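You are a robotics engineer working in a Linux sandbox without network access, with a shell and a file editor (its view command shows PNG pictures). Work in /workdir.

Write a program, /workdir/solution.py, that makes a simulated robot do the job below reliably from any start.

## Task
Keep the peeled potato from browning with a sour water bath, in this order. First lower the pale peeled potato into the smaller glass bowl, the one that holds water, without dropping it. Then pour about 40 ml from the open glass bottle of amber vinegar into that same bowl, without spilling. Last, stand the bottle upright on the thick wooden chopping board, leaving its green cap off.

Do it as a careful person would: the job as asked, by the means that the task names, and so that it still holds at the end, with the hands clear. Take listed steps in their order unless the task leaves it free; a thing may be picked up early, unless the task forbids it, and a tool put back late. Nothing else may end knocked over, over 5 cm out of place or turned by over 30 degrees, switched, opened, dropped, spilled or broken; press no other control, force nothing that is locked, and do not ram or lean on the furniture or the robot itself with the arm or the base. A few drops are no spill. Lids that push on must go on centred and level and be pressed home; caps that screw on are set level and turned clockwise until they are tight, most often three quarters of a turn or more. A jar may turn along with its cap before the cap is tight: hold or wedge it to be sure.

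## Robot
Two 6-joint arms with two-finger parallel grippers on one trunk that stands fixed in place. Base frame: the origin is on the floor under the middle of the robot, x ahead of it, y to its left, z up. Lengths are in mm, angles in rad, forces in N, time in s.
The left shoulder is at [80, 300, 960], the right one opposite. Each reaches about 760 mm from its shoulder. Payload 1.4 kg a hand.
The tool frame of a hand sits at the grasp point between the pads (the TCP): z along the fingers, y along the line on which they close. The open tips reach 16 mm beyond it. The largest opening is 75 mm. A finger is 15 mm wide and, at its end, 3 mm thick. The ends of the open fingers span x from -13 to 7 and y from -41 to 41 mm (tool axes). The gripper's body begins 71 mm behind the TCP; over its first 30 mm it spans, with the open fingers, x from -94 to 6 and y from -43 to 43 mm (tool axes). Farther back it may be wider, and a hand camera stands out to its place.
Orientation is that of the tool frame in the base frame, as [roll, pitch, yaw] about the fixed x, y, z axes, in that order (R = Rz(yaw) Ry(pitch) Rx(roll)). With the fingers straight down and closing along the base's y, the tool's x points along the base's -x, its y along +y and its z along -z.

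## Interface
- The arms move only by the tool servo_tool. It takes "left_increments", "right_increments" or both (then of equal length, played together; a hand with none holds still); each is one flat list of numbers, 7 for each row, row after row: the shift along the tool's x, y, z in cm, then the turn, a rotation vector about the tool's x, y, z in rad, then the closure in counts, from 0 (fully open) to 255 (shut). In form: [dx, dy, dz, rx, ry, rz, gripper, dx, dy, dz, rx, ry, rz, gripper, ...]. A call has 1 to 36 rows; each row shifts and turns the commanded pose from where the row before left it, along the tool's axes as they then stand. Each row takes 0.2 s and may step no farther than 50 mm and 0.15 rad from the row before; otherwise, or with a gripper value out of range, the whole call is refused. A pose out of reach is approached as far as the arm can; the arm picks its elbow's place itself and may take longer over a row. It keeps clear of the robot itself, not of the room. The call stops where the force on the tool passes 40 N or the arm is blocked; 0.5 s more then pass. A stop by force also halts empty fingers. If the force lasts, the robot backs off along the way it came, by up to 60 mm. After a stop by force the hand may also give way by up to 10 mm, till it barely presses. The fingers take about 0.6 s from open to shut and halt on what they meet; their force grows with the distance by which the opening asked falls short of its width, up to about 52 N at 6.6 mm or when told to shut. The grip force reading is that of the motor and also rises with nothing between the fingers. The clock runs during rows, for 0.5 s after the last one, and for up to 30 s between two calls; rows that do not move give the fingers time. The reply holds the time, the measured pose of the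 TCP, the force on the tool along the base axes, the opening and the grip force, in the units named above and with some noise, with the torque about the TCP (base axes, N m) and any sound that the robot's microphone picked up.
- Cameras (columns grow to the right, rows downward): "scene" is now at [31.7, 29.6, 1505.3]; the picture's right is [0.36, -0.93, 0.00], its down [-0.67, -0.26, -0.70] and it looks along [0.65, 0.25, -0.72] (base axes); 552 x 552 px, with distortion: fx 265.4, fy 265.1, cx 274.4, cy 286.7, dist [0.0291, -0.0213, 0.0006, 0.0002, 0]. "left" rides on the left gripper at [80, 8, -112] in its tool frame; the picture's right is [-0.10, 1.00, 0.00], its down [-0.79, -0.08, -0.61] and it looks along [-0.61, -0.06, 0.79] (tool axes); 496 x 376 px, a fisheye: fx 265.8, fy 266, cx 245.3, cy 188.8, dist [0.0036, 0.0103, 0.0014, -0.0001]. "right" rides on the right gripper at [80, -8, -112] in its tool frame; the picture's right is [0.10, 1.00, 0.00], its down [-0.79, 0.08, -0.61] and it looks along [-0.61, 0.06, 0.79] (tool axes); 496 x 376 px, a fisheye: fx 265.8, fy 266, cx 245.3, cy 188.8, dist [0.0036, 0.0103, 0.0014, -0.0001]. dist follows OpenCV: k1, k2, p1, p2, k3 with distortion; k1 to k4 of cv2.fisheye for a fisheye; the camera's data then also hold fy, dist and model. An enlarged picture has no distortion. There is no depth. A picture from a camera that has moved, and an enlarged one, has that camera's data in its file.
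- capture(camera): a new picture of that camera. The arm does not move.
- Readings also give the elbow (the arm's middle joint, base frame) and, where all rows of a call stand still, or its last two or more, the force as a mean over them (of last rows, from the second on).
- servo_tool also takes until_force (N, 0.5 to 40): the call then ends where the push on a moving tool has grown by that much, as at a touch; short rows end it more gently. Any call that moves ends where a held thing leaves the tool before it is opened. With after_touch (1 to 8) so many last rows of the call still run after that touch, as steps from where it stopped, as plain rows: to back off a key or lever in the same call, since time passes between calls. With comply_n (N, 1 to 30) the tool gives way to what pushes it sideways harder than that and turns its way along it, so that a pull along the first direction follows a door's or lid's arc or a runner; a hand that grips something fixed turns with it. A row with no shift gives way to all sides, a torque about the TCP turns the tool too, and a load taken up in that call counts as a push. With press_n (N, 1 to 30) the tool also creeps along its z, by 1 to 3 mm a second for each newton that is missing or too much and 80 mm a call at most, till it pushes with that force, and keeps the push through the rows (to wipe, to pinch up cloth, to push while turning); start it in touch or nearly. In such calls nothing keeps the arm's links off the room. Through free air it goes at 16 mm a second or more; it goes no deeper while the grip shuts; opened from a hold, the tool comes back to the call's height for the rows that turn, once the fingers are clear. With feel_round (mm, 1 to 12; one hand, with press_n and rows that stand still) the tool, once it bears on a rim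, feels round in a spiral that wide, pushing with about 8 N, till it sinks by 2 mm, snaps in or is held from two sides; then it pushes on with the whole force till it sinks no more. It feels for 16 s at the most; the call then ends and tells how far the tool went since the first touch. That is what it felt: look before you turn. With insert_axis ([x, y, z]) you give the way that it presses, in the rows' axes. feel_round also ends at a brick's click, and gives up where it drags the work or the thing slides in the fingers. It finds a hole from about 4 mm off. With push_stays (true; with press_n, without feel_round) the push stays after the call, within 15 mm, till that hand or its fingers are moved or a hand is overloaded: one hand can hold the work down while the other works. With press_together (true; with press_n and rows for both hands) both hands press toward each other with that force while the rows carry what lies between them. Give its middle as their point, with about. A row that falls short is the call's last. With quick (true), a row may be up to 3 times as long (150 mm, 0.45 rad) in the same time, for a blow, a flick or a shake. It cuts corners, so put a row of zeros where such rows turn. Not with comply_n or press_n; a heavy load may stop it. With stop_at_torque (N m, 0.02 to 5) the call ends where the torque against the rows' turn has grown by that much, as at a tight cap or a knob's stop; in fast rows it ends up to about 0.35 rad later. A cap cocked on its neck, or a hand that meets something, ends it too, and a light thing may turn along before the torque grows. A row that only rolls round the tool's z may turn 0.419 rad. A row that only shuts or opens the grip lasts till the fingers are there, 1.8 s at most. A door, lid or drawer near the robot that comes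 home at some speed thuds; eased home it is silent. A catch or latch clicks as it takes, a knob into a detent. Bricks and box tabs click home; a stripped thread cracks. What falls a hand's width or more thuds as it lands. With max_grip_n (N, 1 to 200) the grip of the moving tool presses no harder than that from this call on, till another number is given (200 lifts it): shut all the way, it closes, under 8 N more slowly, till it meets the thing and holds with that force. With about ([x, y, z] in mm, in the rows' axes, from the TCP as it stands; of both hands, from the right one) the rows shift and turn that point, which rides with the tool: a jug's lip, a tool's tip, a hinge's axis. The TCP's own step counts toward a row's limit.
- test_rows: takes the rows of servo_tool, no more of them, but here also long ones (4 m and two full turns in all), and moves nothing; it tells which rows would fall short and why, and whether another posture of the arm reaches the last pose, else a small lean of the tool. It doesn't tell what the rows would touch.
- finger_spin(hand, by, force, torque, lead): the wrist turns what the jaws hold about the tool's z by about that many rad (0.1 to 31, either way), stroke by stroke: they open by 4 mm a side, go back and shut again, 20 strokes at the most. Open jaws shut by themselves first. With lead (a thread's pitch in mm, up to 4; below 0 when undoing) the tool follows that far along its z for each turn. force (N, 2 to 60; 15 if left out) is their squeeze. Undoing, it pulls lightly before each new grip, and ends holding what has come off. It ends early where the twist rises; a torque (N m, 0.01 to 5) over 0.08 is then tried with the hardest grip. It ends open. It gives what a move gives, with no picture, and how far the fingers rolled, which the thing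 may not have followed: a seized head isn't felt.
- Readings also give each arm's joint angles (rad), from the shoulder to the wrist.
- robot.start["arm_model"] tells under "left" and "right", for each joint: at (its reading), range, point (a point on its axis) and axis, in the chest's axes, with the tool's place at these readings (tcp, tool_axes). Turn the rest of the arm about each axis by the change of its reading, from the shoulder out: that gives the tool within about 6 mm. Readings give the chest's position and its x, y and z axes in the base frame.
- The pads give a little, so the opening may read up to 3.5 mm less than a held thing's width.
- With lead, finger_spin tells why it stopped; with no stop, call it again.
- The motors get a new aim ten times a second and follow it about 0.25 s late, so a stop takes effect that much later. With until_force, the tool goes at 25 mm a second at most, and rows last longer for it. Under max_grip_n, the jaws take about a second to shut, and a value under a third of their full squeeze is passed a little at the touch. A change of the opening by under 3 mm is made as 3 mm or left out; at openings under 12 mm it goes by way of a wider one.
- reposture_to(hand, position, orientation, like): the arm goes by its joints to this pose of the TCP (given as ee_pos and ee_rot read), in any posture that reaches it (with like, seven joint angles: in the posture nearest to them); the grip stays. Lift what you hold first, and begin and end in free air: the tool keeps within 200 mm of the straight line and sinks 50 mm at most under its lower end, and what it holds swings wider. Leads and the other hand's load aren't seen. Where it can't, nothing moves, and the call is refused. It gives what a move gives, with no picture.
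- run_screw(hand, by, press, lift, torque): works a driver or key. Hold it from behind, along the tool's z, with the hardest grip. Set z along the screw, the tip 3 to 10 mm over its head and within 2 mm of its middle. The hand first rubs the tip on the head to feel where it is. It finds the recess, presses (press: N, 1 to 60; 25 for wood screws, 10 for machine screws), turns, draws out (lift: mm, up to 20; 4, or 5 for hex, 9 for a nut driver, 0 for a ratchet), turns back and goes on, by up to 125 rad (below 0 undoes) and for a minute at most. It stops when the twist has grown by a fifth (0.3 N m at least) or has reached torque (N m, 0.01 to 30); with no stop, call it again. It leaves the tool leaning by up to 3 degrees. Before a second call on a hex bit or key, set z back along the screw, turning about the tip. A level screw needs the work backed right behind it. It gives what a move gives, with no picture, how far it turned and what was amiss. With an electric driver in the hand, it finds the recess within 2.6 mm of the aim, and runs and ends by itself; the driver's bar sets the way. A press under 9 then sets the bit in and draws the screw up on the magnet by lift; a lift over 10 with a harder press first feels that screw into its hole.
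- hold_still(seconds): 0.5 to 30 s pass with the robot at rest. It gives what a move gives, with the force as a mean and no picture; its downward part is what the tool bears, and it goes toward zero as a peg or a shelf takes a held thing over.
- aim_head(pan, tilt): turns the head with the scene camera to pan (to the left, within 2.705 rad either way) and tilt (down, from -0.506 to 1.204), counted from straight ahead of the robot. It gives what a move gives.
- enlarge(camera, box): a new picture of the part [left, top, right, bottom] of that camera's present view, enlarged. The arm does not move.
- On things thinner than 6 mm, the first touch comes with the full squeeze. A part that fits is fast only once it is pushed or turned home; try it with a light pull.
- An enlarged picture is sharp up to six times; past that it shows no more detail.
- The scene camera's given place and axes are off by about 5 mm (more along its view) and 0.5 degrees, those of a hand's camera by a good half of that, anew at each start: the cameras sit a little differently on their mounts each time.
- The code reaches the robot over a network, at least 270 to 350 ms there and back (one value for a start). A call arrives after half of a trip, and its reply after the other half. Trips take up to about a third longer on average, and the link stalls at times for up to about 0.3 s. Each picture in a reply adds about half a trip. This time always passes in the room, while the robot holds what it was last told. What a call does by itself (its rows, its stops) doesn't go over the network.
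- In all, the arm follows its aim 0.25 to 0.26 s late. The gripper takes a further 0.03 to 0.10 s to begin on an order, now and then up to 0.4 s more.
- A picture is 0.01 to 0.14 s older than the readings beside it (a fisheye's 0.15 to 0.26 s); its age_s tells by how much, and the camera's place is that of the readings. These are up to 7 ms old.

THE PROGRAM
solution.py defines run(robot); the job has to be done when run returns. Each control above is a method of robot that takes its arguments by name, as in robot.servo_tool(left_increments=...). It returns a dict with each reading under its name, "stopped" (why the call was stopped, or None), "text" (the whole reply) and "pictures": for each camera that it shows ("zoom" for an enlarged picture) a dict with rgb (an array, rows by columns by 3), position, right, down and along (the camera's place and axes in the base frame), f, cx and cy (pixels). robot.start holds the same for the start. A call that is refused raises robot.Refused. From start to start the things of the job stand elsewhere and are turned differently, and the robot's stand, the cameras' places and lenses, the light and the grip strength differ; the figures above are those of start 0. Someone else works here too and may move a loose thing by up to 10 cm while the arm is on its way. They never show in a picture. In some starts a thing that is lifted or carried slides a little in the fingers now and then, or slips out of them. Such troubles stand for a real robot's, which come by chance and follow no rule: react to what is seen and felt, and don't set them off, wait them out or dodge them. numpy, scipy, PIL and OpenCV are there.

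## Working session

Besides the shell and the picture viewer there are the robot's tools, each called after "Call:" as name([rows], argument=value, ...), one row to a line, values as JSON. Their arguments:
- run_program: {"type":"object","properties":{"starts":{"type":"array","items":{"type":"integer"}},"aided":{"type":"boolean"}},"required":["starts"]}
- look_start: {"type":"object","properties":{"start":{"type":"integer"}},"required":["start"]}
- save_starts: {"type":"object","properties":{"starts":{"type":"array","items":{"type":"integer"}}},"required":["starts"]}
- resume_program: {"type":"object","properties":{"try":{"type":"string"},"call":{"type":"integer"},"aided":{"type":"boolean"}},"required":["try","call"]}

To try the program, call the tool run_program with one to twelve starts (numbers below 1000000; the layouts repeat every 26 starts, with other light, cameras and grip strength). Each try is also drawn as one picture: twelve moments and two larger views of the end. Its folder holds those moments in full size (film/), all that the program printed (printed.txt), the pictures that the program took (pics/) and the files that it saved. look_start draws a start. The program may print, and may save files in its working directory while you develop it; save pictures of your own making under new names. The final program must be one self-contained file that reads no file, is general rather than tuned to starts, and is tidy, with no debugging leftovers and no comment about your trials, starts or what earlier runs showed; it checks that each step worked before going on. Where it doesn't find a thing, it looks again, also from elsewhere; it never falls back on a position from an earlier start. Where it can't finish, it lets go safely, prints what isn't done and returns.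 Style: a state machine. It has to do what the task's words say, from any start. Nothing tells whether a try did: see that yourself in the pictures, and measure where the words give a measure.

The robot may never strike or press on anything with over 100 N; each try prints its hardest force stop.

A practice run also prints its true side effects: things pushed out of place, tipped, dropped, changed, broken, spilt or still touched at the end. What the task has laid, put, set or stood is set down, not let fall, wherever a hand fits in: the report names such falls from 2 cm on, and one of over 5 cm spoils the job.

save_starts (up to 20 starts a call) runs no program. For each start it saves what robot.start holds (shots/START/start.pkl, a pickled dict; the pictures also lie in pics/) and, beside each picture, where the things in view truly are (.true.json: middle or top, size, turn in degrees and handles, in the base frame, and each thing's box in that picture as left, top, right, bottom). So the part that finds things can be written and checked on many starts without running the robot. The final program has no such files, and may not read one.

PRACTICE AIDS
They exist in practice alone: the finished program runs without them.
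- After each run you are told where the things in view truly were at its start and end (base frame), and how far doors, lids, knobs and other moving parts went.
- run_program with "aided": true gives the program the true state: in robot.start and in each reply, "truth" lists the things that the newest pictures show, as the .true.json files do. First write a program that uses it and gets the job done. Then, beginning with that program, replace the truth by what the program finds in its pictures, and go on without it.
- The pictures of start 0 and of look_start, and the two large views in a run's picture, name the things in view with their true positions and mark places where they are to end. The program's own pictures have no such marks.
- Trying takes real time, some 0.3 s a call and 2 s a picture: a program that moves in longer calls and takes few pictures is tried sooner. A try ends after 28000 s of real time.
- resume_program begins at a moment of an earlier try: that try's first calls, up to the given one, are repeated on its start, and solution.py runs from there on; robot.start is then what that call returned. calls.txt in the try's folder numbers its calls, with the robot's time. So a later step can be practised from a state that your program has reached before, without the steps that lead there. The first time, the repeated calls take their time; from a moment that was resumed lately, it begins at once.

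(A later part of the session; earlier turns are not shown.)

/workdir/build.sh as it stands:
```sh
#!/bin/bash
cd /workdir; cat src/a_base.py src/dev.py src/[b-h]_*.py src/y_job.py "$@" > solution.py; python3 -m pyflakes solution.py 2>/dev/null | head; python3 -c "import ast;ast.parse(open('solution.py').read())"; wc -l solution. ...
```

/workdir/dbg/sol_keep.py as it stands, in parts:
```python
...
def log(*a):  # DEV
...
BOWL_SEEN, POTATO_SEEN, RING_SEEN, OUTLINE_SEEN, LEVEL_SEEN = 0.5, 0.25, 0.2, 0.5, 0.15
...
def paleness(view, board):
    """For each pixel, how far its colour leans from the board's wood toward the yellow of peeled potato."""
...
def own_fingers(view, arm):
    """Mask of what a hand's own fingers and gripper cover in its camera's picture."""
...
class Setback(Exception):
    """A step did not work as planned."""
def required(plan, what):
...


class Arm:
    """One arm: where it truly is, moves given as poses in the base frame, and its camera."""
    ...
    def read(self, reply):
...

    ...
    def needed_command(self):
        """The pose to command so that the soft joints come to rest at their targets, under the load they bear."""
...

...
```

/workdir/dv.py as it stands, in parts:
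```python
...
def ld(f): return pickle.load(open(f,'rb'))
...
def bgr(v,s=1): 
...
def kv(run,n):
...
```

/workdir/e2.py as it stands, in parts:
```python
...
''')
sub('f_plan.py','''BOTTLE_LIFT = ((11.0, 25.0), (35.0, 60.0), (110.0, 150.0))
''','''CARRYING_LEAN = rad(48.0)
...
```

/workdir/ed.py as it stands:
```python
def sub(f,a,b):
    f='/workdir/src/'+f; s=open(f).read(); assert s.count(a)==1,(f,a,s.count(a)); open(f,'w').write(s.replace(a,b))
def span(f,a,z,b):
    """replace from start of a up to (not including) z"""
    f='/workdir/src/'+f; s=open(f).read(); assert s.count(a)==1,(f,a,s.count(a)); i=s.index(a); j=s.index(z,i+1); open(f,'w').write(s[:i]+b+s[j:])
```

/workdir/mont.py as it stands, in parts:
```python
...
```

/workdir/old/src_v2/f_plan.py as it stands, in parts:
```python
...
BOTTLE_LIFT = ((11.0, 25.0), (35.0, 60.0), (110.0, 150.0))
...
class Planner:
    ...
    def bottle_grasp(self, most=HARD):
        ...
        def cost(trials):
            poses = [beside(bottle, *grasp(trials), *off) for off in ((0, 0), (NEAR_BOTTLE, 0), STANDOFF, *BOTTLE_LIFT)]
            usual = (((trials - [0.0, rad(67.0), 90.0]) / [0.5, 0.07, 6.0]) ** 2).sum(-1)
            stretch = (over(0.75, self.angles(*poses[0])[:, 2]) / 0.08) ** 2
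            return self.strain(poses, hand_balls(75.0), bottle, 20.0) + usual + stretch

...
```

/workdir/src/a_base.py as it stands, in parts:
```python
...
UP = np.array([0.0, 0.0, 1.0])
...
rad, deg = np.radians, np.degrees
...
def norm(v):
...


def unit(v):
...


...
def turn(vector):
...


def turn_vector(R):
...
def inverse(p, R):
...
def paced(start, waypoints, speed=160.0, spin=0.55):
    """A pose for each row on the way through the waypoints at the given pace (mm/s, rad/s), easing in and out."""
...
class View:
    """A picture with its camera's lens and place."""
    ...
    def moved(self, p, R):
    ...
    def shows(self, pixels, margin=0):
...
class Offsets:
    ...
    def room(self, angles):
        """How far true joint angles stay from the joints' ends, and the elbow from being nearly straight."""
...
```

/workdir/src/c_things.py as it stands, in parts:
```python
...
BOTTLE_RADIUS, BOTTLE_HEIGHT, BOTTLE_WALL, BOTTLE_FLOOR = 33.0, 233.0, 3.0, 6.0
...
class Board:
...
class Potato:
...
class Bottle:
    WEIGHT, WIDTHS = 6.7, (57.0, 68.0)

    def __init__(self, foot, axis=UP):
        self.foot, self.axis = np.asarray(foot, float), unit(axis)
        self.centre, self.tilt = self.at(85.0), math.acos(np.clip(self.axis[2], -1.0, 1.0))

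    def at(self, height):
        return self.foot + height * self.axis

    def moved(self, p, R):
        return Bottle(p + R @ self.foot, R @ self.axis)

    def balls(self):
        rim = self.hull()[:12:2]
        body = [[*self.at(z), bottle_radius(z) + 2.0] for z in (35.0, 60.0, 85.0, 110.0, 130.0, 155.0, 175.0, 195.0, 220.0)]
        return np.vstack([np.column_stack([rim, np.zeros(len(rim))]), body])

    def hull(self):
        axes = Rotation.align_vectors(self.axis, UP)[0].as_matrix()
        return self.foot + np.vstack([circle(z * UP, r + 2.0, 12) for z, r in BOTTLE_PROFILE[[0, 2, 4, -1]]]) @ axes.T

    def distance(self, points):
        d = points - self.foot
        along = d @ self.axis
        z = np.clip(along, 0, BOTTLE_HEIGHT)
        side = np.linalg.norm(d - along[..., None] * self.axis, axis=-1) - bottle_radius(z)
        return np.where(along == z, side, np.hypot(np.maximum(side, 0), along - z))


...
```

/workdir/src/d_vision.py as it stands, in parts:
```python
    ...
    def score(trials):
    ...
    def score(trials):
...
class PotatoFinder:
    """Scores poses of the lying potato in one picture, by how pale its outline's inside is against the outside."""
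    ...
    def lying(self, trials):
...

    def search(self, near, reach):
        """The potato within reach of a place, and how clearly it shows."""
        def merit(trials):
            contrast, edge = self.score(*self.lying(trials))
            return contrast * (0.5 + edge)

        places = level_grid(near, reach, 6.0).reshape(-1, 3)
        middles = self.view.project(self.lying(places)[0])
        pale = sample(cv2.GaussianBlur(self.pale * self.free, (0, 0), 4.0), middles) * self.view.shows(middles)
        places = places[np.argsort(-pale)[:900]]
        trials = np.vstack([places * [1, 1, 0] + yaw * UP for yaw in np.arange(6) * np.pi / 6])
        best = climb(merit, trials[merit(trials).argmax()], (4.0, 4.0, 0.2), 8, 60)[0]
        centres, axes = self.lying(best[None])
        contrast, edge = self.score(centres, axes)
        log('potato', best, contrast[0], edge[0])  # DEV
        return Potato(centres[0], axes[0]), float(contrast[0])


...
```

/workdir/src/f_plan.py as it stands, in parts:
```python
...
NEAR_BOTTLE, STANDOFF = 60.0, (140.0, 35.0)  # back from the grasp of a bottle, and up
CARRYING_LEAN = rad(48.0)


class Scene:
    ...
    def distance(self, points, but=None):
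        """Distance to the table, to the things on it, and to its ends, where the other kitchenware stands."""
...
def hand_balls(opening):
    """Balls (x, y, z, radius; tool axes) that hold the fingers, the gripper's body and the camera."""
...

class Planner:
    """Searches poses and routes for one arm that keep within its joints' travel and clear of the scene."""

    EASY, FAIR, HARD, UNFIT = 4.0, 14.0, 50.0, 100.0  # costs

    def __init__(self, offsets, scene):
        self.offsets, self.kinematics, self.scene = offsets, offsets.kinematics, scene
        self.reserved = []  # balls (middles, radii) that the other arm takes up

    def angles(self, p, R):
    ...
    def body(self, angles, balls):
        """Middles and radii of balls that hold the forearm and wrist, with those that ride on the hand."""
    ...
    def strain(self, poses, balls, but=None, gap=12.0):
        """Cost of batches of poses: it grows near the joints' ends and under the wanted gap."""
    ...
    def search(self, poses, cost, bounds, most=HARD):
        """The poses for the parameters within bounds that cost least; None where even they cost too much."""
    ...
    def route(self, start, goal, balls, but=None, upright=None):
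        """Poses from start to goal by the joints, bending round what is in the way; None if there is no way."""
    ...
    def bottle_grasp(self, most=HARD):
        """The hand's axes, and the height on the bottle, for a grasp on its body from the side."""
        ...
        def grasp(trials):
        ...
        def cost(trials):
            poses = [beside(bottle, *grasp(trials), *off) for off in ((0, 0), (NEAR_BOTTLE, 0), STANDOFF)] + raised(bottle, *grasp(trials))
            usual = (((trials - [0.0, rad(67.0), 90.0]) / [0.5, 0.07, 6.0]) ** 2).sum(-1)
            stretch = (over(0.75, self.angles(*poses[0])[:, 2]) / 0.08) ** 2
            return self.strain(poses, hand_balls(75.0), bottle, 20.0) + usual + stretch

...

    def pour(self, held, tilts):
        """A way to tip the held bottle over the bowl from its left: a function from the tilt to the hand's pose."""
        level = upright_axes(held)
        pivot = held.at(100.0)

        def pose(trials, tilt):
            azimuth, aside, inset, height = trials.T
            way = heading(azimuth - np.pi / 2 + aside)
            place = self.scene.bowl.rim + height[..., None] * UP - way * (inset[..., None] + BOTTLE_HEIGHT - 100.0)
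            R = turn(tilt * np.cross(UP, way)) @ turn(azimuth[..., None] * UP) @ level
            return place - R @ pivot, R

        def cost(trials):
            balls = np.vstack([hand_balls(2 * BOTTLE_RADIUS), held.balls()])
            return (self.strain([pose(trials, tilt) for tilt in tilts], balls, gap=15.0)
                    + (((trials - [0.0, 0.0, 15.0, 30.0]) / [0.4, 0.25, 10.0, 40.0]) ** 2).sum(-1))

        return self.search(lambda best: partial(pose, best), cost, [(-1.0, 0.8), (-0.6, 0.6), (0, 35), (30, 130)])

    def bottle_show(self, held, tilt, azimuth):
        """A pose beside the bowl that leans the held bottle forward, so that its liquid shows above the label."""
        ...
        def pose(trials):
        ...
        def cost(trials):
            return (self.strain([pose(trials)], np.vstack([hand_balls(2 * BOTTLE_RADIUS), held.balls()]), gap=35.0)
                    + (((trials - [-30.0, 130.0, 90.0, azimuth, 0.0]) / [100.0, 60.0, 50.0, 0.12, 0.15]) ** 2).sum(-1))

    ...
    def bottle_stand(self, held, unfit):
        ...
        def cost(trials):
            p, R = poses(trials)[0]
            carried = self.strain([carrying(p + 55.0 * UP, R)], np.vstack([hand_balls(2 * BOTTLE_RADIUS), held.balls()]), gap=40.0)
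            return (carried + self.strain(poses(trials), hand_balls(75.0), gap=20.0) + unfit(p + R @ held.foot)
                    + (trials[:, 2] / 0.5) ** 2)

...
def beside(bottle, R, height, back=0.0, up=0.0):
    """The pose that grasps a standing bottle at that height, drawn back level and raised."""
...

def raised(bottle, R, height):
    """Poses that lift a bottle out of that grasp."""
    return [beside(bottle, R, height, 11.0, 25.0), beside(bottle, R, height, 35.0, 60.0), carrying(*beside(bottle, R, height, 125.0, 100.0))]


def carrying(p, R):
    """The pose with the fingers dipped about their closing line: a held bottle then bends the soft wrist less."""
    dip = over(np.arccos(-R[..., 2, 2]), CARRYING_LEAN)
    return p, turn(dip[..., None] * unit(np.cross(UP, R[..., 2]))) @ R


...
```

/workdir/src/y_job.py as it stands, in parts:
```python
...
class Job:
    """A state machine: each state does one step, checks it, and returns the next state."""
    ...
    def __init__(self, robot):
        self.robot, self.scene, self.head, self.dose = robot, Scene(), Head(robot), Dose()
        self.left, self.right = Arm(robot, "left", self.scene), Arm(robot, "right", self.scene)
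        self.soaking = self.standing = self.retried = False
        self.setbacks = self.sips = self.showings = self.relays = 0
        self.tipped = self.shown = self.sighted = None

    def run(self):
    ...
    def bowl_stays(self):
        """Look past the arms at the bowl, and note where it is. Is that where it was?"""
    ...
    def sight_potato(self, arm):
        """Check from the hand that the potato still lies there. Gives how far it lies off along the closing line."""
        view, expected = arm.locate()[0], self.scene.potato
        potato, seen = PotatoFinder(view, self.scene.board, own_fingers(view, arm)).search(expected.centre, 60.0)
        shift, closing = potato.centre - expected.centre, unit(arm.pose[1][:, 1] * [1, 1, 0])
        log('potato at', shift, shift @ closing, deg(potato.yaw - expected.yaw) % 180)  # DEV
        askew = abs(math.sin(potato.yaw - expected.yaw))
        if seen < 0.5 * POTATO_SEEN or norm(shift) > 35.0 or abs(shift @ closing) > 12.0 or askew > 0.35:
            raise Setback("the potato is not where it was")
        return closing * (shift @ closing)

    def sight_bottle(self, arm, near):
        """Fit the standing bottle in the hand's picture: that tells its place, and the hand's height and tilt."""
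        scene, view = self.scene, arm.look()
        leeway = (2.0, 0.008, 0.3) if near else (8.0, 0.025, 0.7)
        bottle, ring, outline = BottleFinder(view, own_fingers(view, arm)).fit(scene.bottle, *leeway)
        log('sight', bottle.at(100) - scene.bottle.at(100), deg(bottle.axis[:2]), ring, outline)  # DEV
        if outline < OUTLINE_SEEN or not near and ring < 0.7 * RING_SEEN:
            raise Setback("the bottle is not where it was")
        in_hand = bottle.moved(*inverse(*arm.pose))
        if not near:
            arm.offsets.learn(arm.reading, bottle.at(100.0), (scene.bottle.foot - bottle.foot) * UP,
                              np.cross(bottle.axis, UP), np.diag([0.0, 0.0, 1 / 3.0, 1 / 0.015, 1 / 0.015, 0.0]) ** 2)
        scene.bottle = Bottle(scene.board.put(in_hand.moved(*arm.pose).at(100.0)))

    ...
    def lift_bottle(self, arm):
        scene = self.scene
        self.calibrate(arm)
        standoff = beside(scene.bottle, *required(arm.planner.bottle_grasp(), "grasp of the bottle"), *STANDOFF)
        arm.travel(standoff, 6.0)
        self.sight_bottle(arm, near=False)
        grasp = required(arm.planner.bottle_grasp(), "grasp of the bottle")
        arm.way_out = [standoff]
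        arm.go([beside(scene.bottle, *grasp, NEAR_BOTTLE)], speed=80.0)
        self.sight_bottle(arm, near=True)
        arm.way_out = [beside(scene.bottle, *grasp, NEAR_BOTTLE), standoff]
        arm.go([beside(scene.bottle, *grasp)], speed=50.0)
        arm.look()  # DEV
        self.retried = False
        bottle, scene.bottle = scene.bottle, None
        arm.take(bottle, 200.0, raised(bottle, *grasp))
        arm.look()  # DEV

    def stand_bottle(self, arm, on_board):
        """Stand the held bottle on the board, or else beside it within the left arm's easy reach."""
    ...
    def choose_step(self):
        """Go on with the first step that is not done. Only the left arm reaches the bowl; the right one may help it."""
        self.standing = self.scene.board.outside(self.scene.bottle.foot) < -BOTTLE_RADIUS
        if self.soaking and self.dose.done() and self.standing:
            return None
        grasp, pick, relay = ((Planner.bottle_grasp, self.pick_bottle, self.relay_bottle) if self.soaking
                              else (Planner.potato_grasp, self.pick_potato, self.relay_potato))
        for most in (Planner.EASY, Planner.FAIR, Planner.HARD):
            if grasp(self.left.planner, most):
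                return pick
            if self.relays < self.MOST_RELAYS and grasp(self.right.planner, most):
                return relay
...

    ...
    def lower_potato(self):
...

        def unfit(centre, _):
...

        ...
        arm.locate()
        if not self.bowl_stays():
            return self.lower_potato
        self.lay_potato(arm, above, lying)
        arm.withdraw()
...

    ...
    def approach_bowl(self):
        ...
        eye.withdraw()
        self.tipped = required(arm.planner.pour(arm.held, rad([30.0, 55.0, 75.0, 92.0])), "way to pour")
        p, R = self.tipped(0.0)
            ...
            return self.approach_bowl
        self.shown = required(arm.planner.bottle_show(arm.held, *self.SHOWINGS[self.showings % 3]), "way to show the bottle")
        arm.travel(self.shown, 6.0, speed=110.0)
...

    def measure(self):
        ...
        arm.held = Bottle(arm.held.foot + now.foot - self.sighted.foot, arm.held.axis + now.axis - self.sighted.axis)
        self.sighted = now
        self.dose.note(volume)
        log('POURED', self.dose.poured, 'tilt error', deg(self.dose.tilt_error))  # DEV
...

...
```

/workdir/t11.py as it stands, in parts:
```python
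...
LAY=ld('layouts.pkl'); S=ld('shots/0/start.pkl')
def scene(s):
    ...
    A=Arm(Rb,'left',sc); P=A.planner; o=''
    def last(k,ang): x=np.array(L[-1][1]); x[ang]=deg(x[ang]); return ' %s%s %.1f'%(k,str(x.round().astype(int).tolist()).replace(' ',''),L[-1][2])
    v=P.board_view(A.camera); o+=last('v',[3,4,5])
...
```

```bash
cd /workdir && cat > e3.py <<'EOF'
from ed import *
sub('f_plan.py','''CARRYING_LEAN = rad(48.0)
''','''BOTTLE_LIFT, CARRYING_LEAN = ((11.0, 25.0), (35.0, 60.0)), rad(48.0)
''')
sub('f_plan.py','''for off in ((0, 0), (NEAR_BOTTLE, 0), STANDOFF)] + raised(bottle, *grasp(trials))
''','''for off in ((0, 0), (NEAR_BOTTLE, 0), STANDOFF, *BOTTLE_LIFT)]
''')
span('f_plan.py','def raised(','def carrying','')
sub('f_plan.py','''    def pour(self, held, tilts):
''','''    def bottle_lift(self, grasp):
        """Poses that lift the bottle from that grasp, the last one fit for carrying it."""
        bottle = self.scene.bottle
        balls = holding(bottle.moved(*inverse(*beside(bottle, *grasp))))
        lift = [beside(bottle, *grasp, *off) for off in BOTTLE_LIFT]
        p, R = lift[-1]
        ways = np.array([unit((self.kinematics.base - p) * [1, 1, 0]), UP])

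        def cost(trials):
            poses = [carrying(p + trials @ ways, R), (p + 0.5 * trials @ ways, R)]
            return self.strain(poses, balls, bottle, 25.0) + (((trials - [60.0, 60.0]) / [150.0, 50.0]) ** 2).sum(-1)

        return self.search(lambda best: lift + [carrying(p + best @ ways, R)], cost, [(0, 280), (10, 100)])

    def pour(self, held, tilts):
''')
sub('f_plan.py','''class Planner:
''','''def holding(bottle):
    """Balls that hold a hand and the bottle in it."""
    return np.vstack([hand_balls(2 * BOTTLE_RADIUS), bottle.balls()])


class Planner:
''')
sub('f_plan.py','''            balls = np.vstack([hand_balls(2 * BOTTLE_RADIUS), held.balls()])
            return (self.strain([pose(trials, tilt) for tilt in tilts], balls, gap=15.0)
''','''            return (self.strain([pose(trials, tilt) for tilt in tilts], holding(held), gap=25.0)
''')
sub('f_plan.py','''[pose(trials)], np.vstack([hand_balls(2 * BOTTLE_RADIUS), held.balls()]), gap=35.0)''','''[pose(trials)], holding(held), gap=35.0)''')
sub('f_plan.py','''UP, R)], np.vstack([hand_balls(2 * BOTTLE_RADIUS), held.balls()]), gap=40.0)''','''UP, R)], holding(held), gap=40.0)''')
sub('y_job.py','''        arm.way_out = [beside(scene.bottle, *grasp, NEAR_BOTTLE), standoff]
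''','''        lift = required(arm.planner.bottle_lift(grasp), "way to lift the bottle")
        arm.way_out = [beside(scene.bottle, *grasp, NEAR_BOTTLE), standoff]
''')
sub('y_job.py','raised(bottle, *grasp))','lift)')
span('y_job.py','''        self.tipped = required(arm.planner.pour''','''        self.shown = required''','''        self.bowl_stays()
        self.tipped = required(arm.planner.pour(arm.held, rad([45.0, 60.0, 75.0, 92.0])), "way to pour")
''')
EOF
python3 e3.py && ./build.sh && cat > t28.py <<'EOF'
from t11 import *
exec(open('src/y_job.py').read(), vars(dv))
def lead(A,pose,course=0):
    A.target=A.kinematics.angles(*pose); A.course=np.zeros(6); c=A.needed_command()
    return '%d/%.2f'%(norm(c[0]-pose[0]),norm(turn_vector(c[1].T@pose[1])))
class Stop(Exception): pass
for s in (map(int,sys.argv[1:]) if sys.argv[1:] else range(26)):
    sc=scene(s); L=[]; dv.log=lambda *a:L.append(a); o='%2d'%s
    def last(k,ang,skip=0): x=np.array(L[-1][1]); x[ang]=deg(x[ang]); return (' %s%s %.1f'%(k,str(x[skip:].round().astype(int).tolist()).replace(' ',''),L[-1][2]))
    J=dv.Job(Rb); J.scene.__dict__.update(vars(sc)); sc=J.scene; A,B=J.left,J.right
    sc.potato=None; J.soaking=True
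    for _ in range(2):
        st=J.choose_step().__name__; o+=' '+st[:5]+last('',[0,1]); 
        arm=A if st=='pick_bottle' else B; b=arm.planner.bottle_grasp(); g=beside(sc.bottle,*b)
        up=arm.planner.bottle_lift(b)[-1]; o+=last('L',[])
        arm.held=sc.bottle.moved(*inverse(*g)); arm.weight=6.7;  sc.bottle=None
        o+=' '+lead(arm,g)+' '+lead(arm,up); arm.target=arm.kinematics.angles(*up)
        if arm is A: break
        def trav(goal,*a,**k): o2=last('S',[2]); arm.route(goal); trav.o=o2+' rt %.1f'%L[-1][1]
        arm.travel=trav; arm.set_down=lambda pose,w: arm.held.moved(*pose); arm.look=lambda:0; arm.withdraw=lambda:0
        J.stand_bottle(arm,False); o+=trav.o+'\n  '
    T=A.planner.pour(A.held,rad([45,60,75,92])); o+=last('p',[0,1]); w=A.planner.bottle_show(A.held,*J.SHOWINGS[0]); o+=' show %.1f'%L[-1][2]
    o+=' '+lead(A,T(rad(75))); A.target=arm.kinematics.angles(*up)
    r=A.route(w); o+=' rt %.1f %d'%(L[-1][1],len(dv.paced(up,r,110.))); A.target=arm.kinematics.angles(*w)
    r=A.route(T(rad(55))); o+=' rt %.1f %d'%(L[-1][1],len(dv.paced(w,r,110.)))
    def trav(goal,*a,**k): o2=last('S',[2]); arm.route(goal); trav.o=o2+' rt %.1f'%L[-1][1]
    arm.travel=trav; arm.set_down=lambda pose,w: arm.held.moved(*pose); arm.look=lambda:0; arm.withdraw=lambda:0
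    J.stand_bottle(arm,True); o+=trav.o
    print(o)
EOF
python3 t28.py
```

```text
1785 solution.py
 0 pick_ [15,67,90] 0.3 L[60,60] 0.0 69/0.21 44/0.16 p[0,3,15,85] 2.1 show 0.1 65/0.20 rt 0.2 23 rt 0.0 13 S[-135,140,0] 0.0 rt 0.0
 1 relay [0,67,90] 0.0 L[60,60] 0.0 75/0.22 47/0.17 S[-170,-326,-1] 0.4 rt 0.0
   pick_ [0,67,90] 0.0 L[60,60] 0.0 74/0.22 47/0.17 p[0,3,15,85] 2.1 show 0.2 58/0.18 rt 0.1 22 rt 0.0 13 S[-135,140,0] 0.0 rt 0.0
 2 pick_ [11,67,90] 0.1 L[97,56] 0.1 79/0.22 47/0.17 p[0,3,15,85] 2.1 show 0.3 63/0.19 rt 0.1 22 rt 0.0 13 S[-135,140,0] 0.0 rt 0.0
 3 relay [0,67,90] 0.0 L[106,54] 0.1 82/0.22 49/0.17 S[-170,-351,0] 0.0 rt 0.0
   pick_ [0,67,90] 0.0 L[60,60] 0.0 67/0.21 42/0.16 p[0,3,15,85] 2.1 show 0.1 66/0.21 rt 0.1 23 rt 0.0 13 S[-135,140,0] 0.0 rt 0.0
 4 relay [0,76,89] 7.7 L[151,50] 0.4 93/0.24 49/0.17 S[-170,-359,-9] 0.1 rt 0.0
   pick_ [0,67,90] 0.0 L[60,60] 0.0 73/0.22 46/0.16 p[0,3,15,85] 2.1 show 0.3 64/0.19 rt 0.1 23 rt 0.2 13 S[-135,140,0] 0.0 rt 0.0
 5 pick_ [15,67,90] 0.3 L[60,60] 0.0 71/0.21 45/0.16 p[0,3,15,85] 2.1 show 0.3 63/0.19 rt 0.1 21 rt 0.3 13 S[-135,140,0] 0.0 rt 0.0
 6 pick_ [17,67,90] 0.4 L[60,60] 0.0 71/0.21 45/0.16 p[0,3,15,85] 2.1 show 0.3 63/0.19 rt 0.1 21 rt 0.0 13 S[-135,140,0] 0.0 rt 0.0
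 7 relay [0,67,90] 0.0 L[82,58] 0.0 79/0.22 48/0.17 S[-170,-345,0] 0.0 rt 0.0
   pick_ [0,67,90] 0.0 L[60,60] 0.0 72/0.22 45/0.16 p[0,3,15,85] 2.1 show 0.3 64/0.19 rt 0.1 23 rt 0.2 13 S[-135,140,0] 0.0 rt 0.0
 8 pick_ [4,67,90] 0.0 L[87,57] 0.0 80/0.22 48/0.17 p[0,3,15,85] 2.1 show 0.4 69/0.21 rt 0.1 23 rt 0.0 13 S[-135,140,0] 0.0 rt 0.0
 9 relay [0,77,89] 10.7 L[156,49] 0.5 94/0.24 49/0.17 S[-170,-358,-10] 0.2 rt 0.0
   pick_ [0,67,90] 0.0 L[60,60] 0.0 73/0.22 46/0.16 p[0,3,15,85] 2.1 show 0.3 64/0.19 rt 0.1 23 rt 0.2 13 S[-135,140,0] 0.0 rt 0.0
10 relay [0,70,89] 0.8 L[127,53] 0.2 86/0.23 49/0.17 S[-170,-345,0] 0.0 rt 0.0
   pick_ [0,67,90] 0.0 L[60,60] 0.0 72/0.22 45/0.16 p[0,3,15,85] 2.1 show 0.3 64/0.19 rt 0.1 23 rt 0.2 13 S[-135,140,0] 0.0 rt 0.0
11 relay [0,67,90] 0.0 L[84,57] 0.0 80/0.22 49/0.17 S[-170,-326,-1] 0.4 rt 0.0
   pick_ [0,67,90] 0.0 L[60,60] 0.0 74/0.22 47/0.17 p[0,3,15,85] 2.1 show 0.2 58/0.18 rt 0.1 22 rt 0.0 13 S[-135,140,0] 0.0 rt 0.0
12 pick_ [0,74,89] 3.9 L[141,51] 0.3 90/0.24 49/0.17 p[0,4,15,83] 2.1 show 0.0 73/0.22 rt 0.1 25 rt 0.0 13 S[-135,140,0] 0.0 rt 0.0
13 pick_ [13,69,90] 0.5 L[122,53] 0.2 82/0.22 47/0.16 p[-1,3,15,84] 2.1 show 0.1 65/0.20 rt 0.1 23 rt 0.1 13 S[-135,140,0] 0.0 rt 0.0
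14 pick_ [14,67,90] 0.2 L[73,59] 0.0 75/0.22 46/0.16 p[0,3,15,85] 2.1 show 0.3 63/0.19 rt 0.1 21 rt 0.0 13 S[-135,140,0] 0.0 rt 0.0
15 relay [0,76,89] 6.5 L[148,50] 0.4 92/0.24 49/0.17 S[-170,-358,-9] 0.1 rt 0.0
   pick_ [0,67,90] 0.0 L[60,60] 0.0 73/0.22 46/0.16 p[0,3,15,85] 2.1 show 0.3 64/0.19 rt 0.1 23 rt 0.2 13 S[-135,140,0] 0.0 rt 0.0
16 pick_ [11,67,90] 0.1 L[83,57] 0.0 77/0.22 47/0.16 p[0,3,15,85] 2.1 show 1.0 74/0.21 rt 0.1 21 rt 0.0 13 S[-135,140,0] 0.0 rt 0.0
17 relay [0,72,89] 2.4 L[135,52] 0.3 89/0.24 49/0.17 S[-170,-351,0] 0.0 rt 0.0
   pick_ [0,67,90] 0.0 L[60,60] 0.0 67/0.21 42/0.16 p[0,3,15,85] 2.1 show 0.1 66/0.21 rt 0.1 23 rt 0.0 13 S[-135,140,0] 0.0 rt 0.0
18 pick_ [28,66,90] 1.0 L[60,60] 0.0 65/0.20 41/0.15 p[0,3,15,85] 2.1 show 0.1 65/0.20 rt 0.1 22 rt 0.0 13 S[-135,140,0] 0.0 rt 0.0
19 pick_ [15,73,89] 3.6 L[139,51] 0.3 86/0.23 47/0.16 p[0,4,15,84] 2.1 show 0.0 68/0.21 rt 0.1 22 rt 0.0 13 S[-135,140,0] 0.0 rt 0.0
20 pick_ [11,67,90] 0.1 L[111,54] 0.1 81/0.22 48/0.17 p[0,3,15,85] 2.1 show 0.3 63/0.19 rt 0.1 22 rt 0.0 13 S[-135,140,0] 0.0 rt 0.0
21 pick_ [23,67,90] 0.7 L[117,53] 0.2 75/0.21 44/0.16 p[0,3,15,85] 2.1 show 0.3 64/0.19 rt 0.2 20 rt 0.2 13 S[-135,140,0] 0.0 rt 0.0
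22 pick_ [18,67,90] 0.4 L[80,58] 0.0 74/0.21 45/0.16 p[0,3,15,85] 2.1 show 0.0 59/0.19 rt 0.1 24 rt 0.0 13 S[-135,140,0] 0.0 rt 0.0
23 pick_ [24,66,90] 0.7 L[83,58] 0.0 70/0.21 43/0.15 p[0,3,15,85] 2.1 show 0.1 65/0.20 rt 0.1 22 rt 0.0 13 S[-135,140,0] 0.0 rt 0.0
24 pick_ [6,67,90] 0.0 L[60,60] 0.0 72/0.21 45/0.16 p[0,3,15,85] 2.1 show 0.4 69/0.21 rt 0.1 22 rt 0.0 13 S[-135,140,0] 0.0 rt 0.0
25 pick_ [14,67,90] 0.2 L[60,60] 0.0 65/0.20 41/0.16 p[0,3,15,85] 2.1 show 0.1 65/0.20 rt 0.1 22 rt 0.0 13 S[-135,140,0] 0.0 rt 0.0
```

```bash
cd /workdir && cat > t29.py <<'EOF'
from t11 import *
sc=scene(0); A=Arm(Rb,'left',sc); sc.potato=None; b=A.planner.bottle_grasp(); g=beside(sc.bottle,*b); A.held=sc.bottle.moved(*inverse(*g)); sc.bottle=None
T=A.planner.pour(A.held,rad([45,60,75,92])); P=A.planner
for t in (45,55,60,75,82,92):
    pose=T(rad(t)); ang=P.angles(*pose); pts,r=P.body(ang,holding(A.held)); d=sc.distance(pts)-r; k=np.argsort(d)[:5]
    print(t,pose[0],'room %.2f'%A.offsets.room(ang),np.round(ang,2).tolist(),[(int(i),int(d[i])) for i in k],len(d),'lip',A.held.moved(*pose).at(233)-sc.bowl.rim)
EOF
python3 t29.py
```

```text
45 [ 537.1  424.4 1122.2] room 1.25 [0.14, 0.02, 1.55, 0.32, 0.16, 0.78] [(29, 32), (30, 32), (34, 41), (17, 48), (14, 50)] 50 lip [ -2.6  54.  178.7]
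55 [ 537.   425.8 1123.7] room 1.12 [0.11, 0.02, 1.61, 0.22, 0.24, 0.94] [(29, 24), (30, 25), (34, 34), (28, 39), (31, 40)] 50 lip [ -1.9  39.1 161. ]
60 [ 537.   426.3 1124.6] room 1.03 [0.09, 0.02, 1.64, 0.16, 0.28, 1.03] [(29, 22), (30, 23), (34, 30), (28, 34), (31, 36)] 50 lip [ -1.6  32.9 151.2]
75 [ 537.   427.6 1127.4] room 0.77 [0.06, 0.03, 1.75, -0.05, 0.36, 1.29] [(28, 24), (34, 24), (31, 26), (33, 32), (32, 33)] 50 lip [ -0.9  19.6 119.1]
82 [ 536.9  427.9 1128.8] room 0.64 [0.05, 0.04, 1.8, -0.16, 0.39, 1.42] [(34, 22), (33, 26), (32, 27), (18, 28), (19, 32)] 50 lip [ -0.8  16.4 103.2]
92 [ 536.9  428.  1130.9] room 0.45 [0.05, 0.06, 1.86, -0.32, 0.41, 1.61] [(19, 18), (18, 21), (34, 22), (33, 25), (32, 27)] 50 lip [-0.7 15.2 80.1]
```

```bash
cd /workdir && ls runs/026_start12 | head -20; grep -E 'potato|STATE' runs/026_start12/log.txt | head -20; grep -h 'potato at' runs/0{13,26}_*/log.txt; cat > t30.py <<'EOF'
from dv import *
import dv
run=sys.argv[1]; ims=[]
for n in map(int,sys.argv[2:]):
    v=kv(run,n); ims.append(bgr(v,1))
cv2.imwrite('dbg/a.png',np.hstack(ims))
EOF
```

```text
calls.txt
film
film.png
joints.txt
k001_head.pkl
k002_zoom.pkl
k003_zoom.pkl
k004_zoom.pkl
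k005_zoom.pkl
k006_right.pkl
k007_right.pkl
k008_right.pkl
k009_head.pkl
k010_zoom.pkl
k011_zoom.pkl
k012_zoom.pkl
k013_zoom.pkl
k014_right.pkl
k015_right.pkl
k016_right.pkl
STATE clear_view
STATE survey
potato [557.3  97.9   1.5] 0.721 0.885
STATE choose_step
STATE relay_potato
potato [559.7 106.4   1.1] 0.462 0.652
potato at [2.4 8.5 0. ] 0.039 160.342
potato [568.8 124.3   0.3] 0.38 0.658
potato at [11.5 26.4  0. ] -4.298 112.06
SETBACK the potato is not where it was
STATE recover
STATE clear_hands
STATE recover
STATE clear_hands
STATE survey
potato [554.4  99.6   1.2] 0.731 0.861
STATE choose_step
STATE relay_potato
potato [557.9 115.1   1. ] 0.404 0.67
potato at [ 3.5 15.5  0. ] 3.891 169.592
potato at [ 3.3 -0.2  0. ] 0.06 2.051
potato at [0.2 0.2 0. ] 0.251 6.064
potato at [5.3 0.1 0. ] 0.48 1.116
potato at [ 3.5 -2.2  0. ] -1.91 177.359
potato at [2.9 0.5 0. ] 0.785 2.613
potato at [12.1 -1.1  0. ] -0.061 4.941
potato at [-0.3  1.4  0. ] 0.53 0.701
potato at [0.  1.9 0. ] 0.366 0.579
potato at [10.2  4.4  0. ] 1.217 175.265
potato at [27.5  6.   0. ] -2.273 166.904
potato at [-0.5 -3.5  0. ] -0.683 175.861
potato at [1.  4.2 0. ] -0.611 178.546
potato at [0.8 6.1 0. ] -0.131 179.861
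potato at [-2.8  1.   0. ] 2.634 0.371
potato at [-3.7  1.   0. ] 3.541 1.672
potato at [-1.1  1.4  0. ] -0.82 179.526
potato at [-0.9  1.3  0. ] -0.593 178.342
potato at [2.4 8.5 0. ] 0.039 160.342
potato at [11.5 26.4  0. ] -4.298 112.06
potato at [ 3.5 15.5  0. ] 3.891 169.592
potato at [ 4.5 13.1  0. ] 1.92 165.944
potato at [-1.8 -0.3  0. ] -0.384 0.402
potato at [-0.3  0.6  0. ] 0.619 178.973
potato at [8.4 3.4 0. ] 0.913 177.137
potato at [23.2  4.2  0. ] -2.235 171.556
potato at [-1.1  0.9  0. ] -1.017 179.417
potato at [-1.3 -1.7  0. ] -1.413 0.609
potato at [-1.   1.7  0. ] 1.336 178.742
potato at [-2.2  4.1  0. ] 2.99 175.289
potato at [ 0.3 -0.6  0. ] -0.488 179.788
potato at [1.  0.5 0. ] 0.689 179.757
potato at [-1.8  0.6  0. ] -1.77 0.404
potato at [-2.2  0.1  0. ] -2.218 1.061
potato at [ 2.4 -1.2  0. ] -0.9 0.355
potato at [ 6.4 -2.9  0. ] -2.031 2.922
```

```bash
cd /workdir && cat > t30.py <<'EOF'
from dv import *
import dv
ims=[]
b=Board(590,228,0)
for run,n in (('026_start12',7),('026_start12',8),('013_start10',6),('013_start10',7)):
    try: v=kv(run,n)
    except Exception as e: print(e); continue
    im=bgr(v,1); ims.append(cv2.resize(im,(496,376)))
    ims.append(cv2.cvtColor((np.clip(paleness(v,b),0,.14)/.14*255).astype(np.uint8),cv2.COLOR_GRAY2BGR)); ims[-1]=cv2.resize(ims[-1],(496,376))
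cv2.imwrite('dbg/a.png',np.vstack([np.hstack(ims[0::2]),np.hstack(ims[1::2])]))
EOF
python3 t30.py; python3 -c "
from t11 import *
print(LAY[12]['peeled potato'],LAY[12]['chopping board']['centre'])"
```

```text
{'name': 'peeled potato', 'centre': [551.0, 99.0, 983.0], 'size': [108.0, 54.0, 47.0], 'yaw': 86.0, 'tilt': 3, 'foot_top_z': [957.0, 1009.0], 'box': [48, 302, 100, 340]} [590.0, 278.0, 940.0]
```

View /workdir/dbg/a.png

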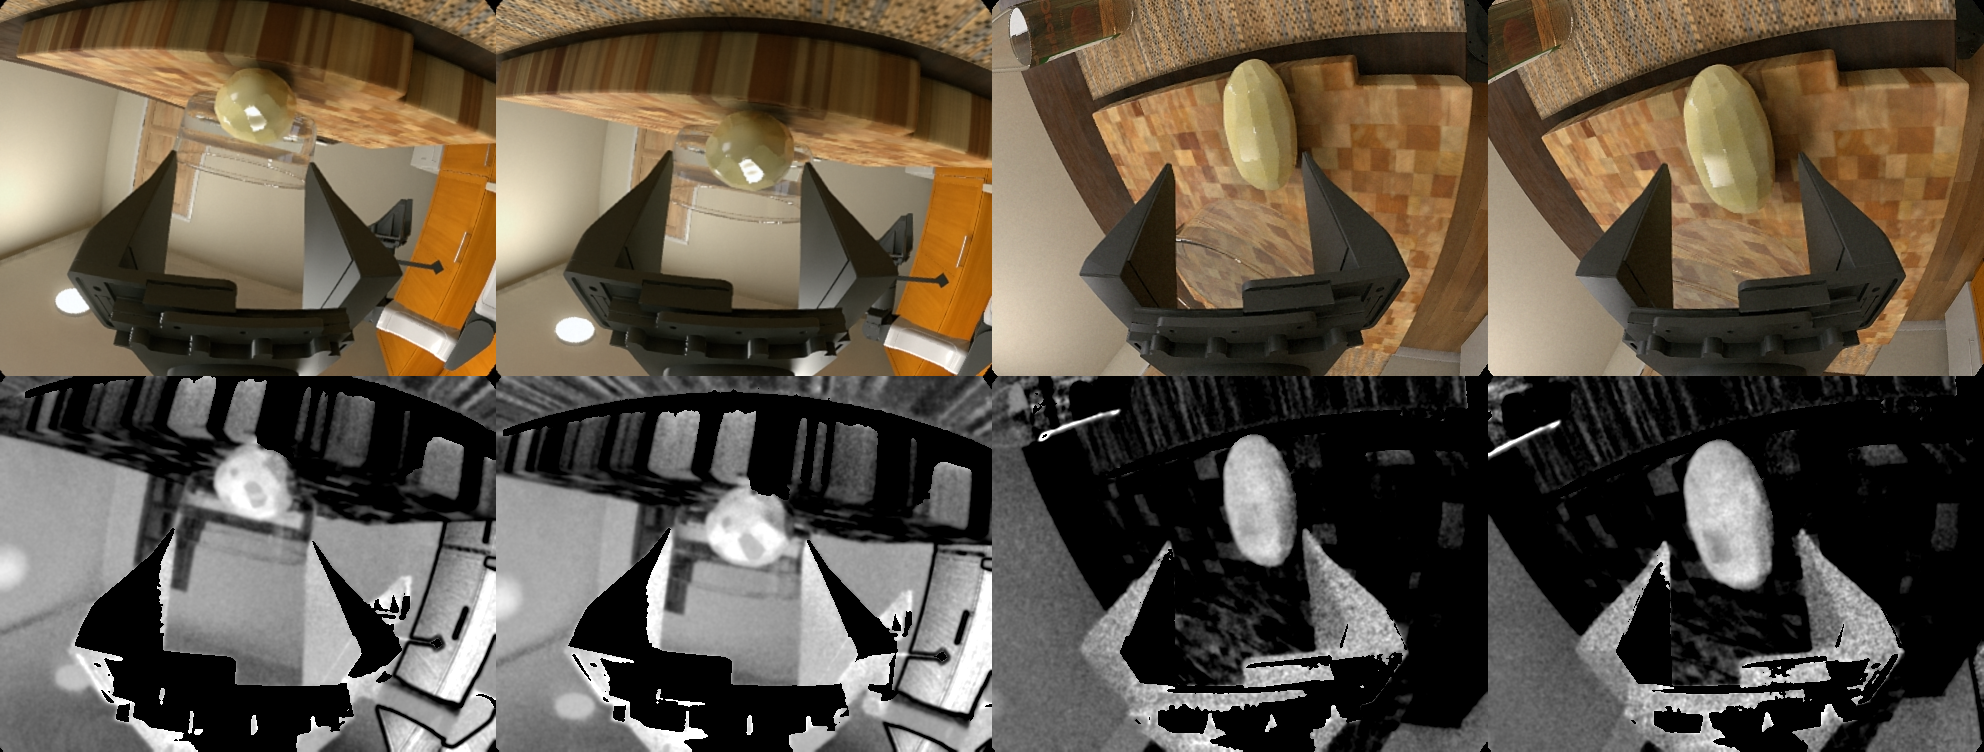

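```bash
cd /workdir && cat > e4.py <<'EOF'
from ed import *
sub('d_vision.py','''    def search(self, near, reach):
        """The potato within reach of a place, and how clearly it shows."""
        def merit(trials):
            contrast, edge = self.score(*self.lying(trials))
            return contrast * (0.5 + edge)
''','''    def search(self, near, reach, last=None):
        """The potato within reach of a place, and how clearly it shows. What the picture cannot tell stays as it last was."""
        def merit(trials):
            centres, axes = self.lying(trials)
            contrast, edge = self.score(centres, axes)
            change = np.hypot(np.linalg.norm(centres - last.centre, axis=-1) / 40.0, np.sin(trials[:, 2] - last.yaw)) if last else 0.0
            return contrast * (0.5 + edge) - 0.2 * np.tanh(change)
''')
EOF
python3 e4.py; cat > t31.py <<'EOF'
from t11 import *
import re
class FA: pass
for run in sorted(glob.glob('runs/013_*')+glob.glob('runs/026_*')):
    s=int(run.split('start')[1])%26; T=LAY[s]; tp=T['peeled potato']; board=Board(*T['chopping board']['centre'][:2],0)
    m=re.search(r'^potato \[(.*?)\]',open(run+'/log.txt').read(),re.M); h=list(map(float,m.group(1).split()))
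    exp=Potato([h[0],h[1],983.5],turn(UP*rad(tp['yaw'])))
    for f in sorted(glob.glob(run+'/k0[01]*_left.pkl')+glob.glob(run+'/k0[01]*_right.pkl')):
        d=ld(f)
        if d['held'] or not 25<norm(d['pose'][0]-exp.centre)<90: continue
        v=View.__new__(View); v.__dict__.update(d['view']); a=FA(); a.opening=75; a.pose=d['pose']
        F=PotatoFinder(v,board,own_fingers(v,a)); o=f[5:].ljust(28)+' lean %.0f'%deg(np.arccos(-d['pose'][1][2,2]))
        for off,last in ((0,False),(0,True),(25,True),(-25,True),(50,True)):
            e=exp.moved(off*exp.axes[:,0],np.eye(3)); p,seen=F.search(e.centre,60.,e if last else None); sh=(p.centre-e.centre)@e.axes
            o+=' | %4.0f %3.0f %3.0f %.2f'%(sh[0],sh[1],(deg(p.yaw-e.yaw)+90)%180-90,seen)
        print(o)
EOF
python3 t31.py
```

```text
013_start0/k006_left.pkl     lean 37 |   -8   0   1 0.52 |   -6   1   2 0.52 |  -32   1   2 0.52 |   16   0   1 0.52 |  -58   0   2 0.52
013_start0/k007_left.pkl     lean 35 |   -0  -1   5 0.41 |   -0  -1   1 0.41 |  -25  -1   5 0.41 |   25  -1   5 0.41 |  -50  -1   5 0.41
013_start1/k006_left.pkl     lean 49 |  -57  -5  24 0.24 |  -53  -4  26 0.23 |  -75  -4  27 0.23 |   -2  -2  -1 0.13 |   -0   0   0 -0.05
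013_start1/k007_left.pkl     lean 48 |   -7   1  -0 0.11 |   -0  -0  -0 0.10 |   -2  -2  -1 0.06 |   -0   0  -0 0.12 |   -0   1   4 0.03
013_start1/k013_left.pkl     lean 46 |  -24   4   9 0.32 |  -10  -2   9 0.27 |  -45   2  11 0.31 |    1   3   8 0.32 |  -70   1  11 0.31
013_start1/k014_left.pkl     lean 41 |  -14  -1   5 0.20 |   -3  -2  -0 0.18 |  -24  -0  -6 0.17 |    0   0  -0 0.21 |  -55  -2   0 0.19
013_start10/k006_left.pkl    lean 28 |    6   0  -3 0.62 |    6   1  -3 0.62 |  -19   0  -3 0.62 |   31   1  -3 0.63 |  -44   0  -3 0.62
013_start10/k007_left.pkl    lean 19 |    4  -0  -4 0.68 |    4  -0  -4 0.68 |  -21  -0  -4 0.68 |   29  -0  -4 0.68 |  -46  -0  -4 0.68
013_start19/k006_left.pkl    lean 61 |  -15  -8  -7 0.18 |   -0  -3  -0 0.17 |   -0  -0   0 0.13 |    2  -8  -9 0.19 |   -2   1  -3 0.08
013_start19/k007_left.pkl    lean 56 |  -44  -8 -26 0.16 |   -0  -1  -1 0.15 |    0   0   2 0.10 |   -0  -2  -0 0.15 |   -1  -5  -1 0.08
013_start3/k006_left.pkl     lean 41 |    3  -1  -4 0.48 |    3  -0  -3 0.48 |  -15  -1  -2 0.47 |   27  -0  -3 0.48 |  -42  -1  -5 0.48
013_start3/k012_left.pkl     lean 31 |    7   3 -16 0.69 |    7   3 -15 0.69 |  -17   3 -16 0.69 |   32   3 -15 0.69 |  -42   3 -16 0.69
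013_start3/k013_left.pkl     lean 28 |    2   3 -14 0.74 |    3   3 -12 0.75 |  -21   3 -12 0.75 |   27   3 -14 0.74 |  -48   3 -14 0.74
013_start7/k006_left.pkl     lean 24 |   -2  -3  -1 0.74 |   -2  -3  -1 0.74 |  -27  -3  -0 0.74 |   22  -3  -0 0.74 |  -52  -3  -1 0.74
013_start7/k007_left.pkl     lean 22 |   -0  -5   1 0.73 |    0  -5   1 0.73 |  -23  -4  -1 0.73 |   25  -5   1 0.73 |  -50  -5   1 0.73
013_start7/k015_left.pkl     lean 26 |    3 -14   1 0.58 |    3 -14   1 0.58 |  -21 -13   1 0.58 |   28 -14   3 0.58 |  -46 -13   1 0.58
013_start7/k016_left.pkl     lean 23 |    1 -12   2 0.58 |    1 -12   2 0.58 |  -24 -12   2 0.58 |   25 -12   2 0.58 |  -49 -12   2 0.58
026_start12/k007_right.pkl   lean 64 |    8  -2 -22 0.46 |    6   4   5 0.45 |  -12   3   9 0.46 |   35   4  10 0.45 |  -30  -3 -30 0.46
026_start12/k008_right.pkl   lean 60 |   27  -9 -68 0.38 |   -0   3  -3 0.38 |   -2   5   7 0.37 |    7   7  -2 0.35 |  -20  -1 -32 0.37
026_start12/k015_right.pkl   lean 60 |   21  -1 -31 0.42 |   16   1 -28 0.41 |    2   4   1 0.40 |   41   1 -29 0.41 |  -13   2   5 0.38
026_start12/k016_right.pkl   lean 54 |   36  -9 -44 0.42 |    0   6 -17 0.39 |    1   1  -4 0.39 |   23   7 -19 0.39 |   -4  -5   5 0.39
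026_start19/k007_left.pkl    lean 61 |  -14  -8  -4 0.27 |   -3  -6  -2 0.25 |   -1  -1   0 0.18 |    2  -8 -10 0.27 |  -63  -8  -7 0.26
026_start19/k008_left.pkl    lean 56 |  -25  -3 -15 0.17 |    0  -1  -1 0.16 |    1   1   1 0.11 |   -1  -1  -0 0.17 |   -0  -5  -1 0.09
026_start3/k007_left.pkl     lean 29 |    3  -2  -0 0.61 |    3  -2  -0 0.61 |  -22  -2  -0 0.61 |   28  -2  -0 0.61 |  -47  -2  -0 0.61
026_start3/k008_left.pkl     lean 22 |   -3  -1  -1 0.62 |   -2  -1  -2 0.61 |  -26  -1  -2 0.61 |   22  -1  -1 0.61 |  -53  -1  -2 0.62
026_start36/k007_right.pkl   lean 56 |   -6   1  -5 0.60 |   -5   1  -5 0.60 |  -30   1  -5 0.60 |   19   1  -5 0.59 |  -55   1  -5 0.60
026_start36/k008_right.pkl   lean 53 |    4   2  -9 0.48 |    2   2  -5 0.48 |  -20   2  -7 0.48 |   27   2  -9 0.48 |  -46   2  -9 0.48
026_start36/k011_right.pkl   lean 53 |   14  65  69 0.05 |   -0   0  -1 0.03 |    0  -0   0 -0.01 |    1  -0  -0 0.03 |    0  -0  -0 -0.04
026_start7/k007_left.pkl     lean 29 |    2  -2  -1 0.63 |    2  -2  -1 0.63 |  -22  -2  -1 0.63 |   27  -2  -1 0.63 |  -48  -2  -1 0.63
026_start7/k008_left.pkl     lean 26 |   -1  -2  -0 0.57 |   -1  -2  -0 0.57 |  -26  -3  -0 0.57 |   24  -2   0 0.57 |  -50  -3  -0 0.57
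026_start9/k007_left.pkl     lean 45 |    0  -7   2 0.47 |    0  -7   2 0.47 |  -24  -7   2 0.47 |   25  -7   2 0.47 |  -50  -7   2 0.47
026_start9/k008_left.pkl     lean 41 |    6  -2   1 0.23 |    0  -0   1 0.22 |   -9  -2   5 0.23 |    6  -1  -1 0.19 |  -10  -7   7 0.19
```

```bash
cd /workdir && cat > e5.py <<'EOF'
from ed import *
span('y_job.py','''        potato, seen = PotatoFinder(view, self.scene.board, own''','''    def sight_bottle''','''        potato, seen = PotatoFinder(view, self.scene.board, own_fingers(view, arm)).search(expected.centre, 60.0, expected)
        shift, closing = potato.centre - expected.centre, unit(arm.pose[1][:, 1] * [1, 1, 0])
        log('potato at', shift, shift @ closing, deg(potato.yaw - expected.yaw) % 180, seen)  # DEV
        askew = abs(math.sin(potato.yaw - expected.yaw))
        confirmed = self.doubted and norm(self.doubted.centre - expected.centre) < 8.0
        if not confirmed and (seen < 0.25 * POTATO_SEEN or norm(shift) > 22.0 or abs(shift @ closing) > 12.0 or askew > 0.5):
            self.doubted = expected
            raise Setback("the potato is not where it was")
        return closing * np.clip(shift @ closing, -15.0, 15.0)

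''')
sub('y_job.py','''        self.tipped = self.shown = self.sighted = None
''','''        self.tipped = self.shown = self.sighted = self.doubted = None
''')
sub('y_job.py','''        self.sighted = now
''','''        self.sighted, arm.weight = now, Bottle.EMPTY_WEIGHT + 0.0099 * volume
''')
sub('c_things.py','''    WEIGHT, WIDTHS = 6.7, (57.0, 68.0)
''','''    WEIGHT, EMPTY_WEIGHT, WIDTHS = 6.7, 3.2, (57.0, 68.0)
''')
EOF
python3 e5.py && ./build.sh && for r in runs/0{13,26}_*; do grep -m1 MEASURE $r/log.txt | sed 's/.*tilt/tilt/'; done
```

```text
1789 solution.py
tilt 37.78 level 135.347 0.285 V 358.311
tilt 40.544 level 135.004 0.342 V 356.865
tilt 38.117 level 135.216 0.295 V 357.922
tilt 37.465 level 135.657 0.333 V 359.133
tilt 40.45 level 134.53 0.354 V 355.738
tilt 39.007 level 134.982 0.295 V 357.161
tilt 36.503 level 132.572 0.345 V 351.69
tilt 37.713 level 135.285 0.369 V 358.175
```

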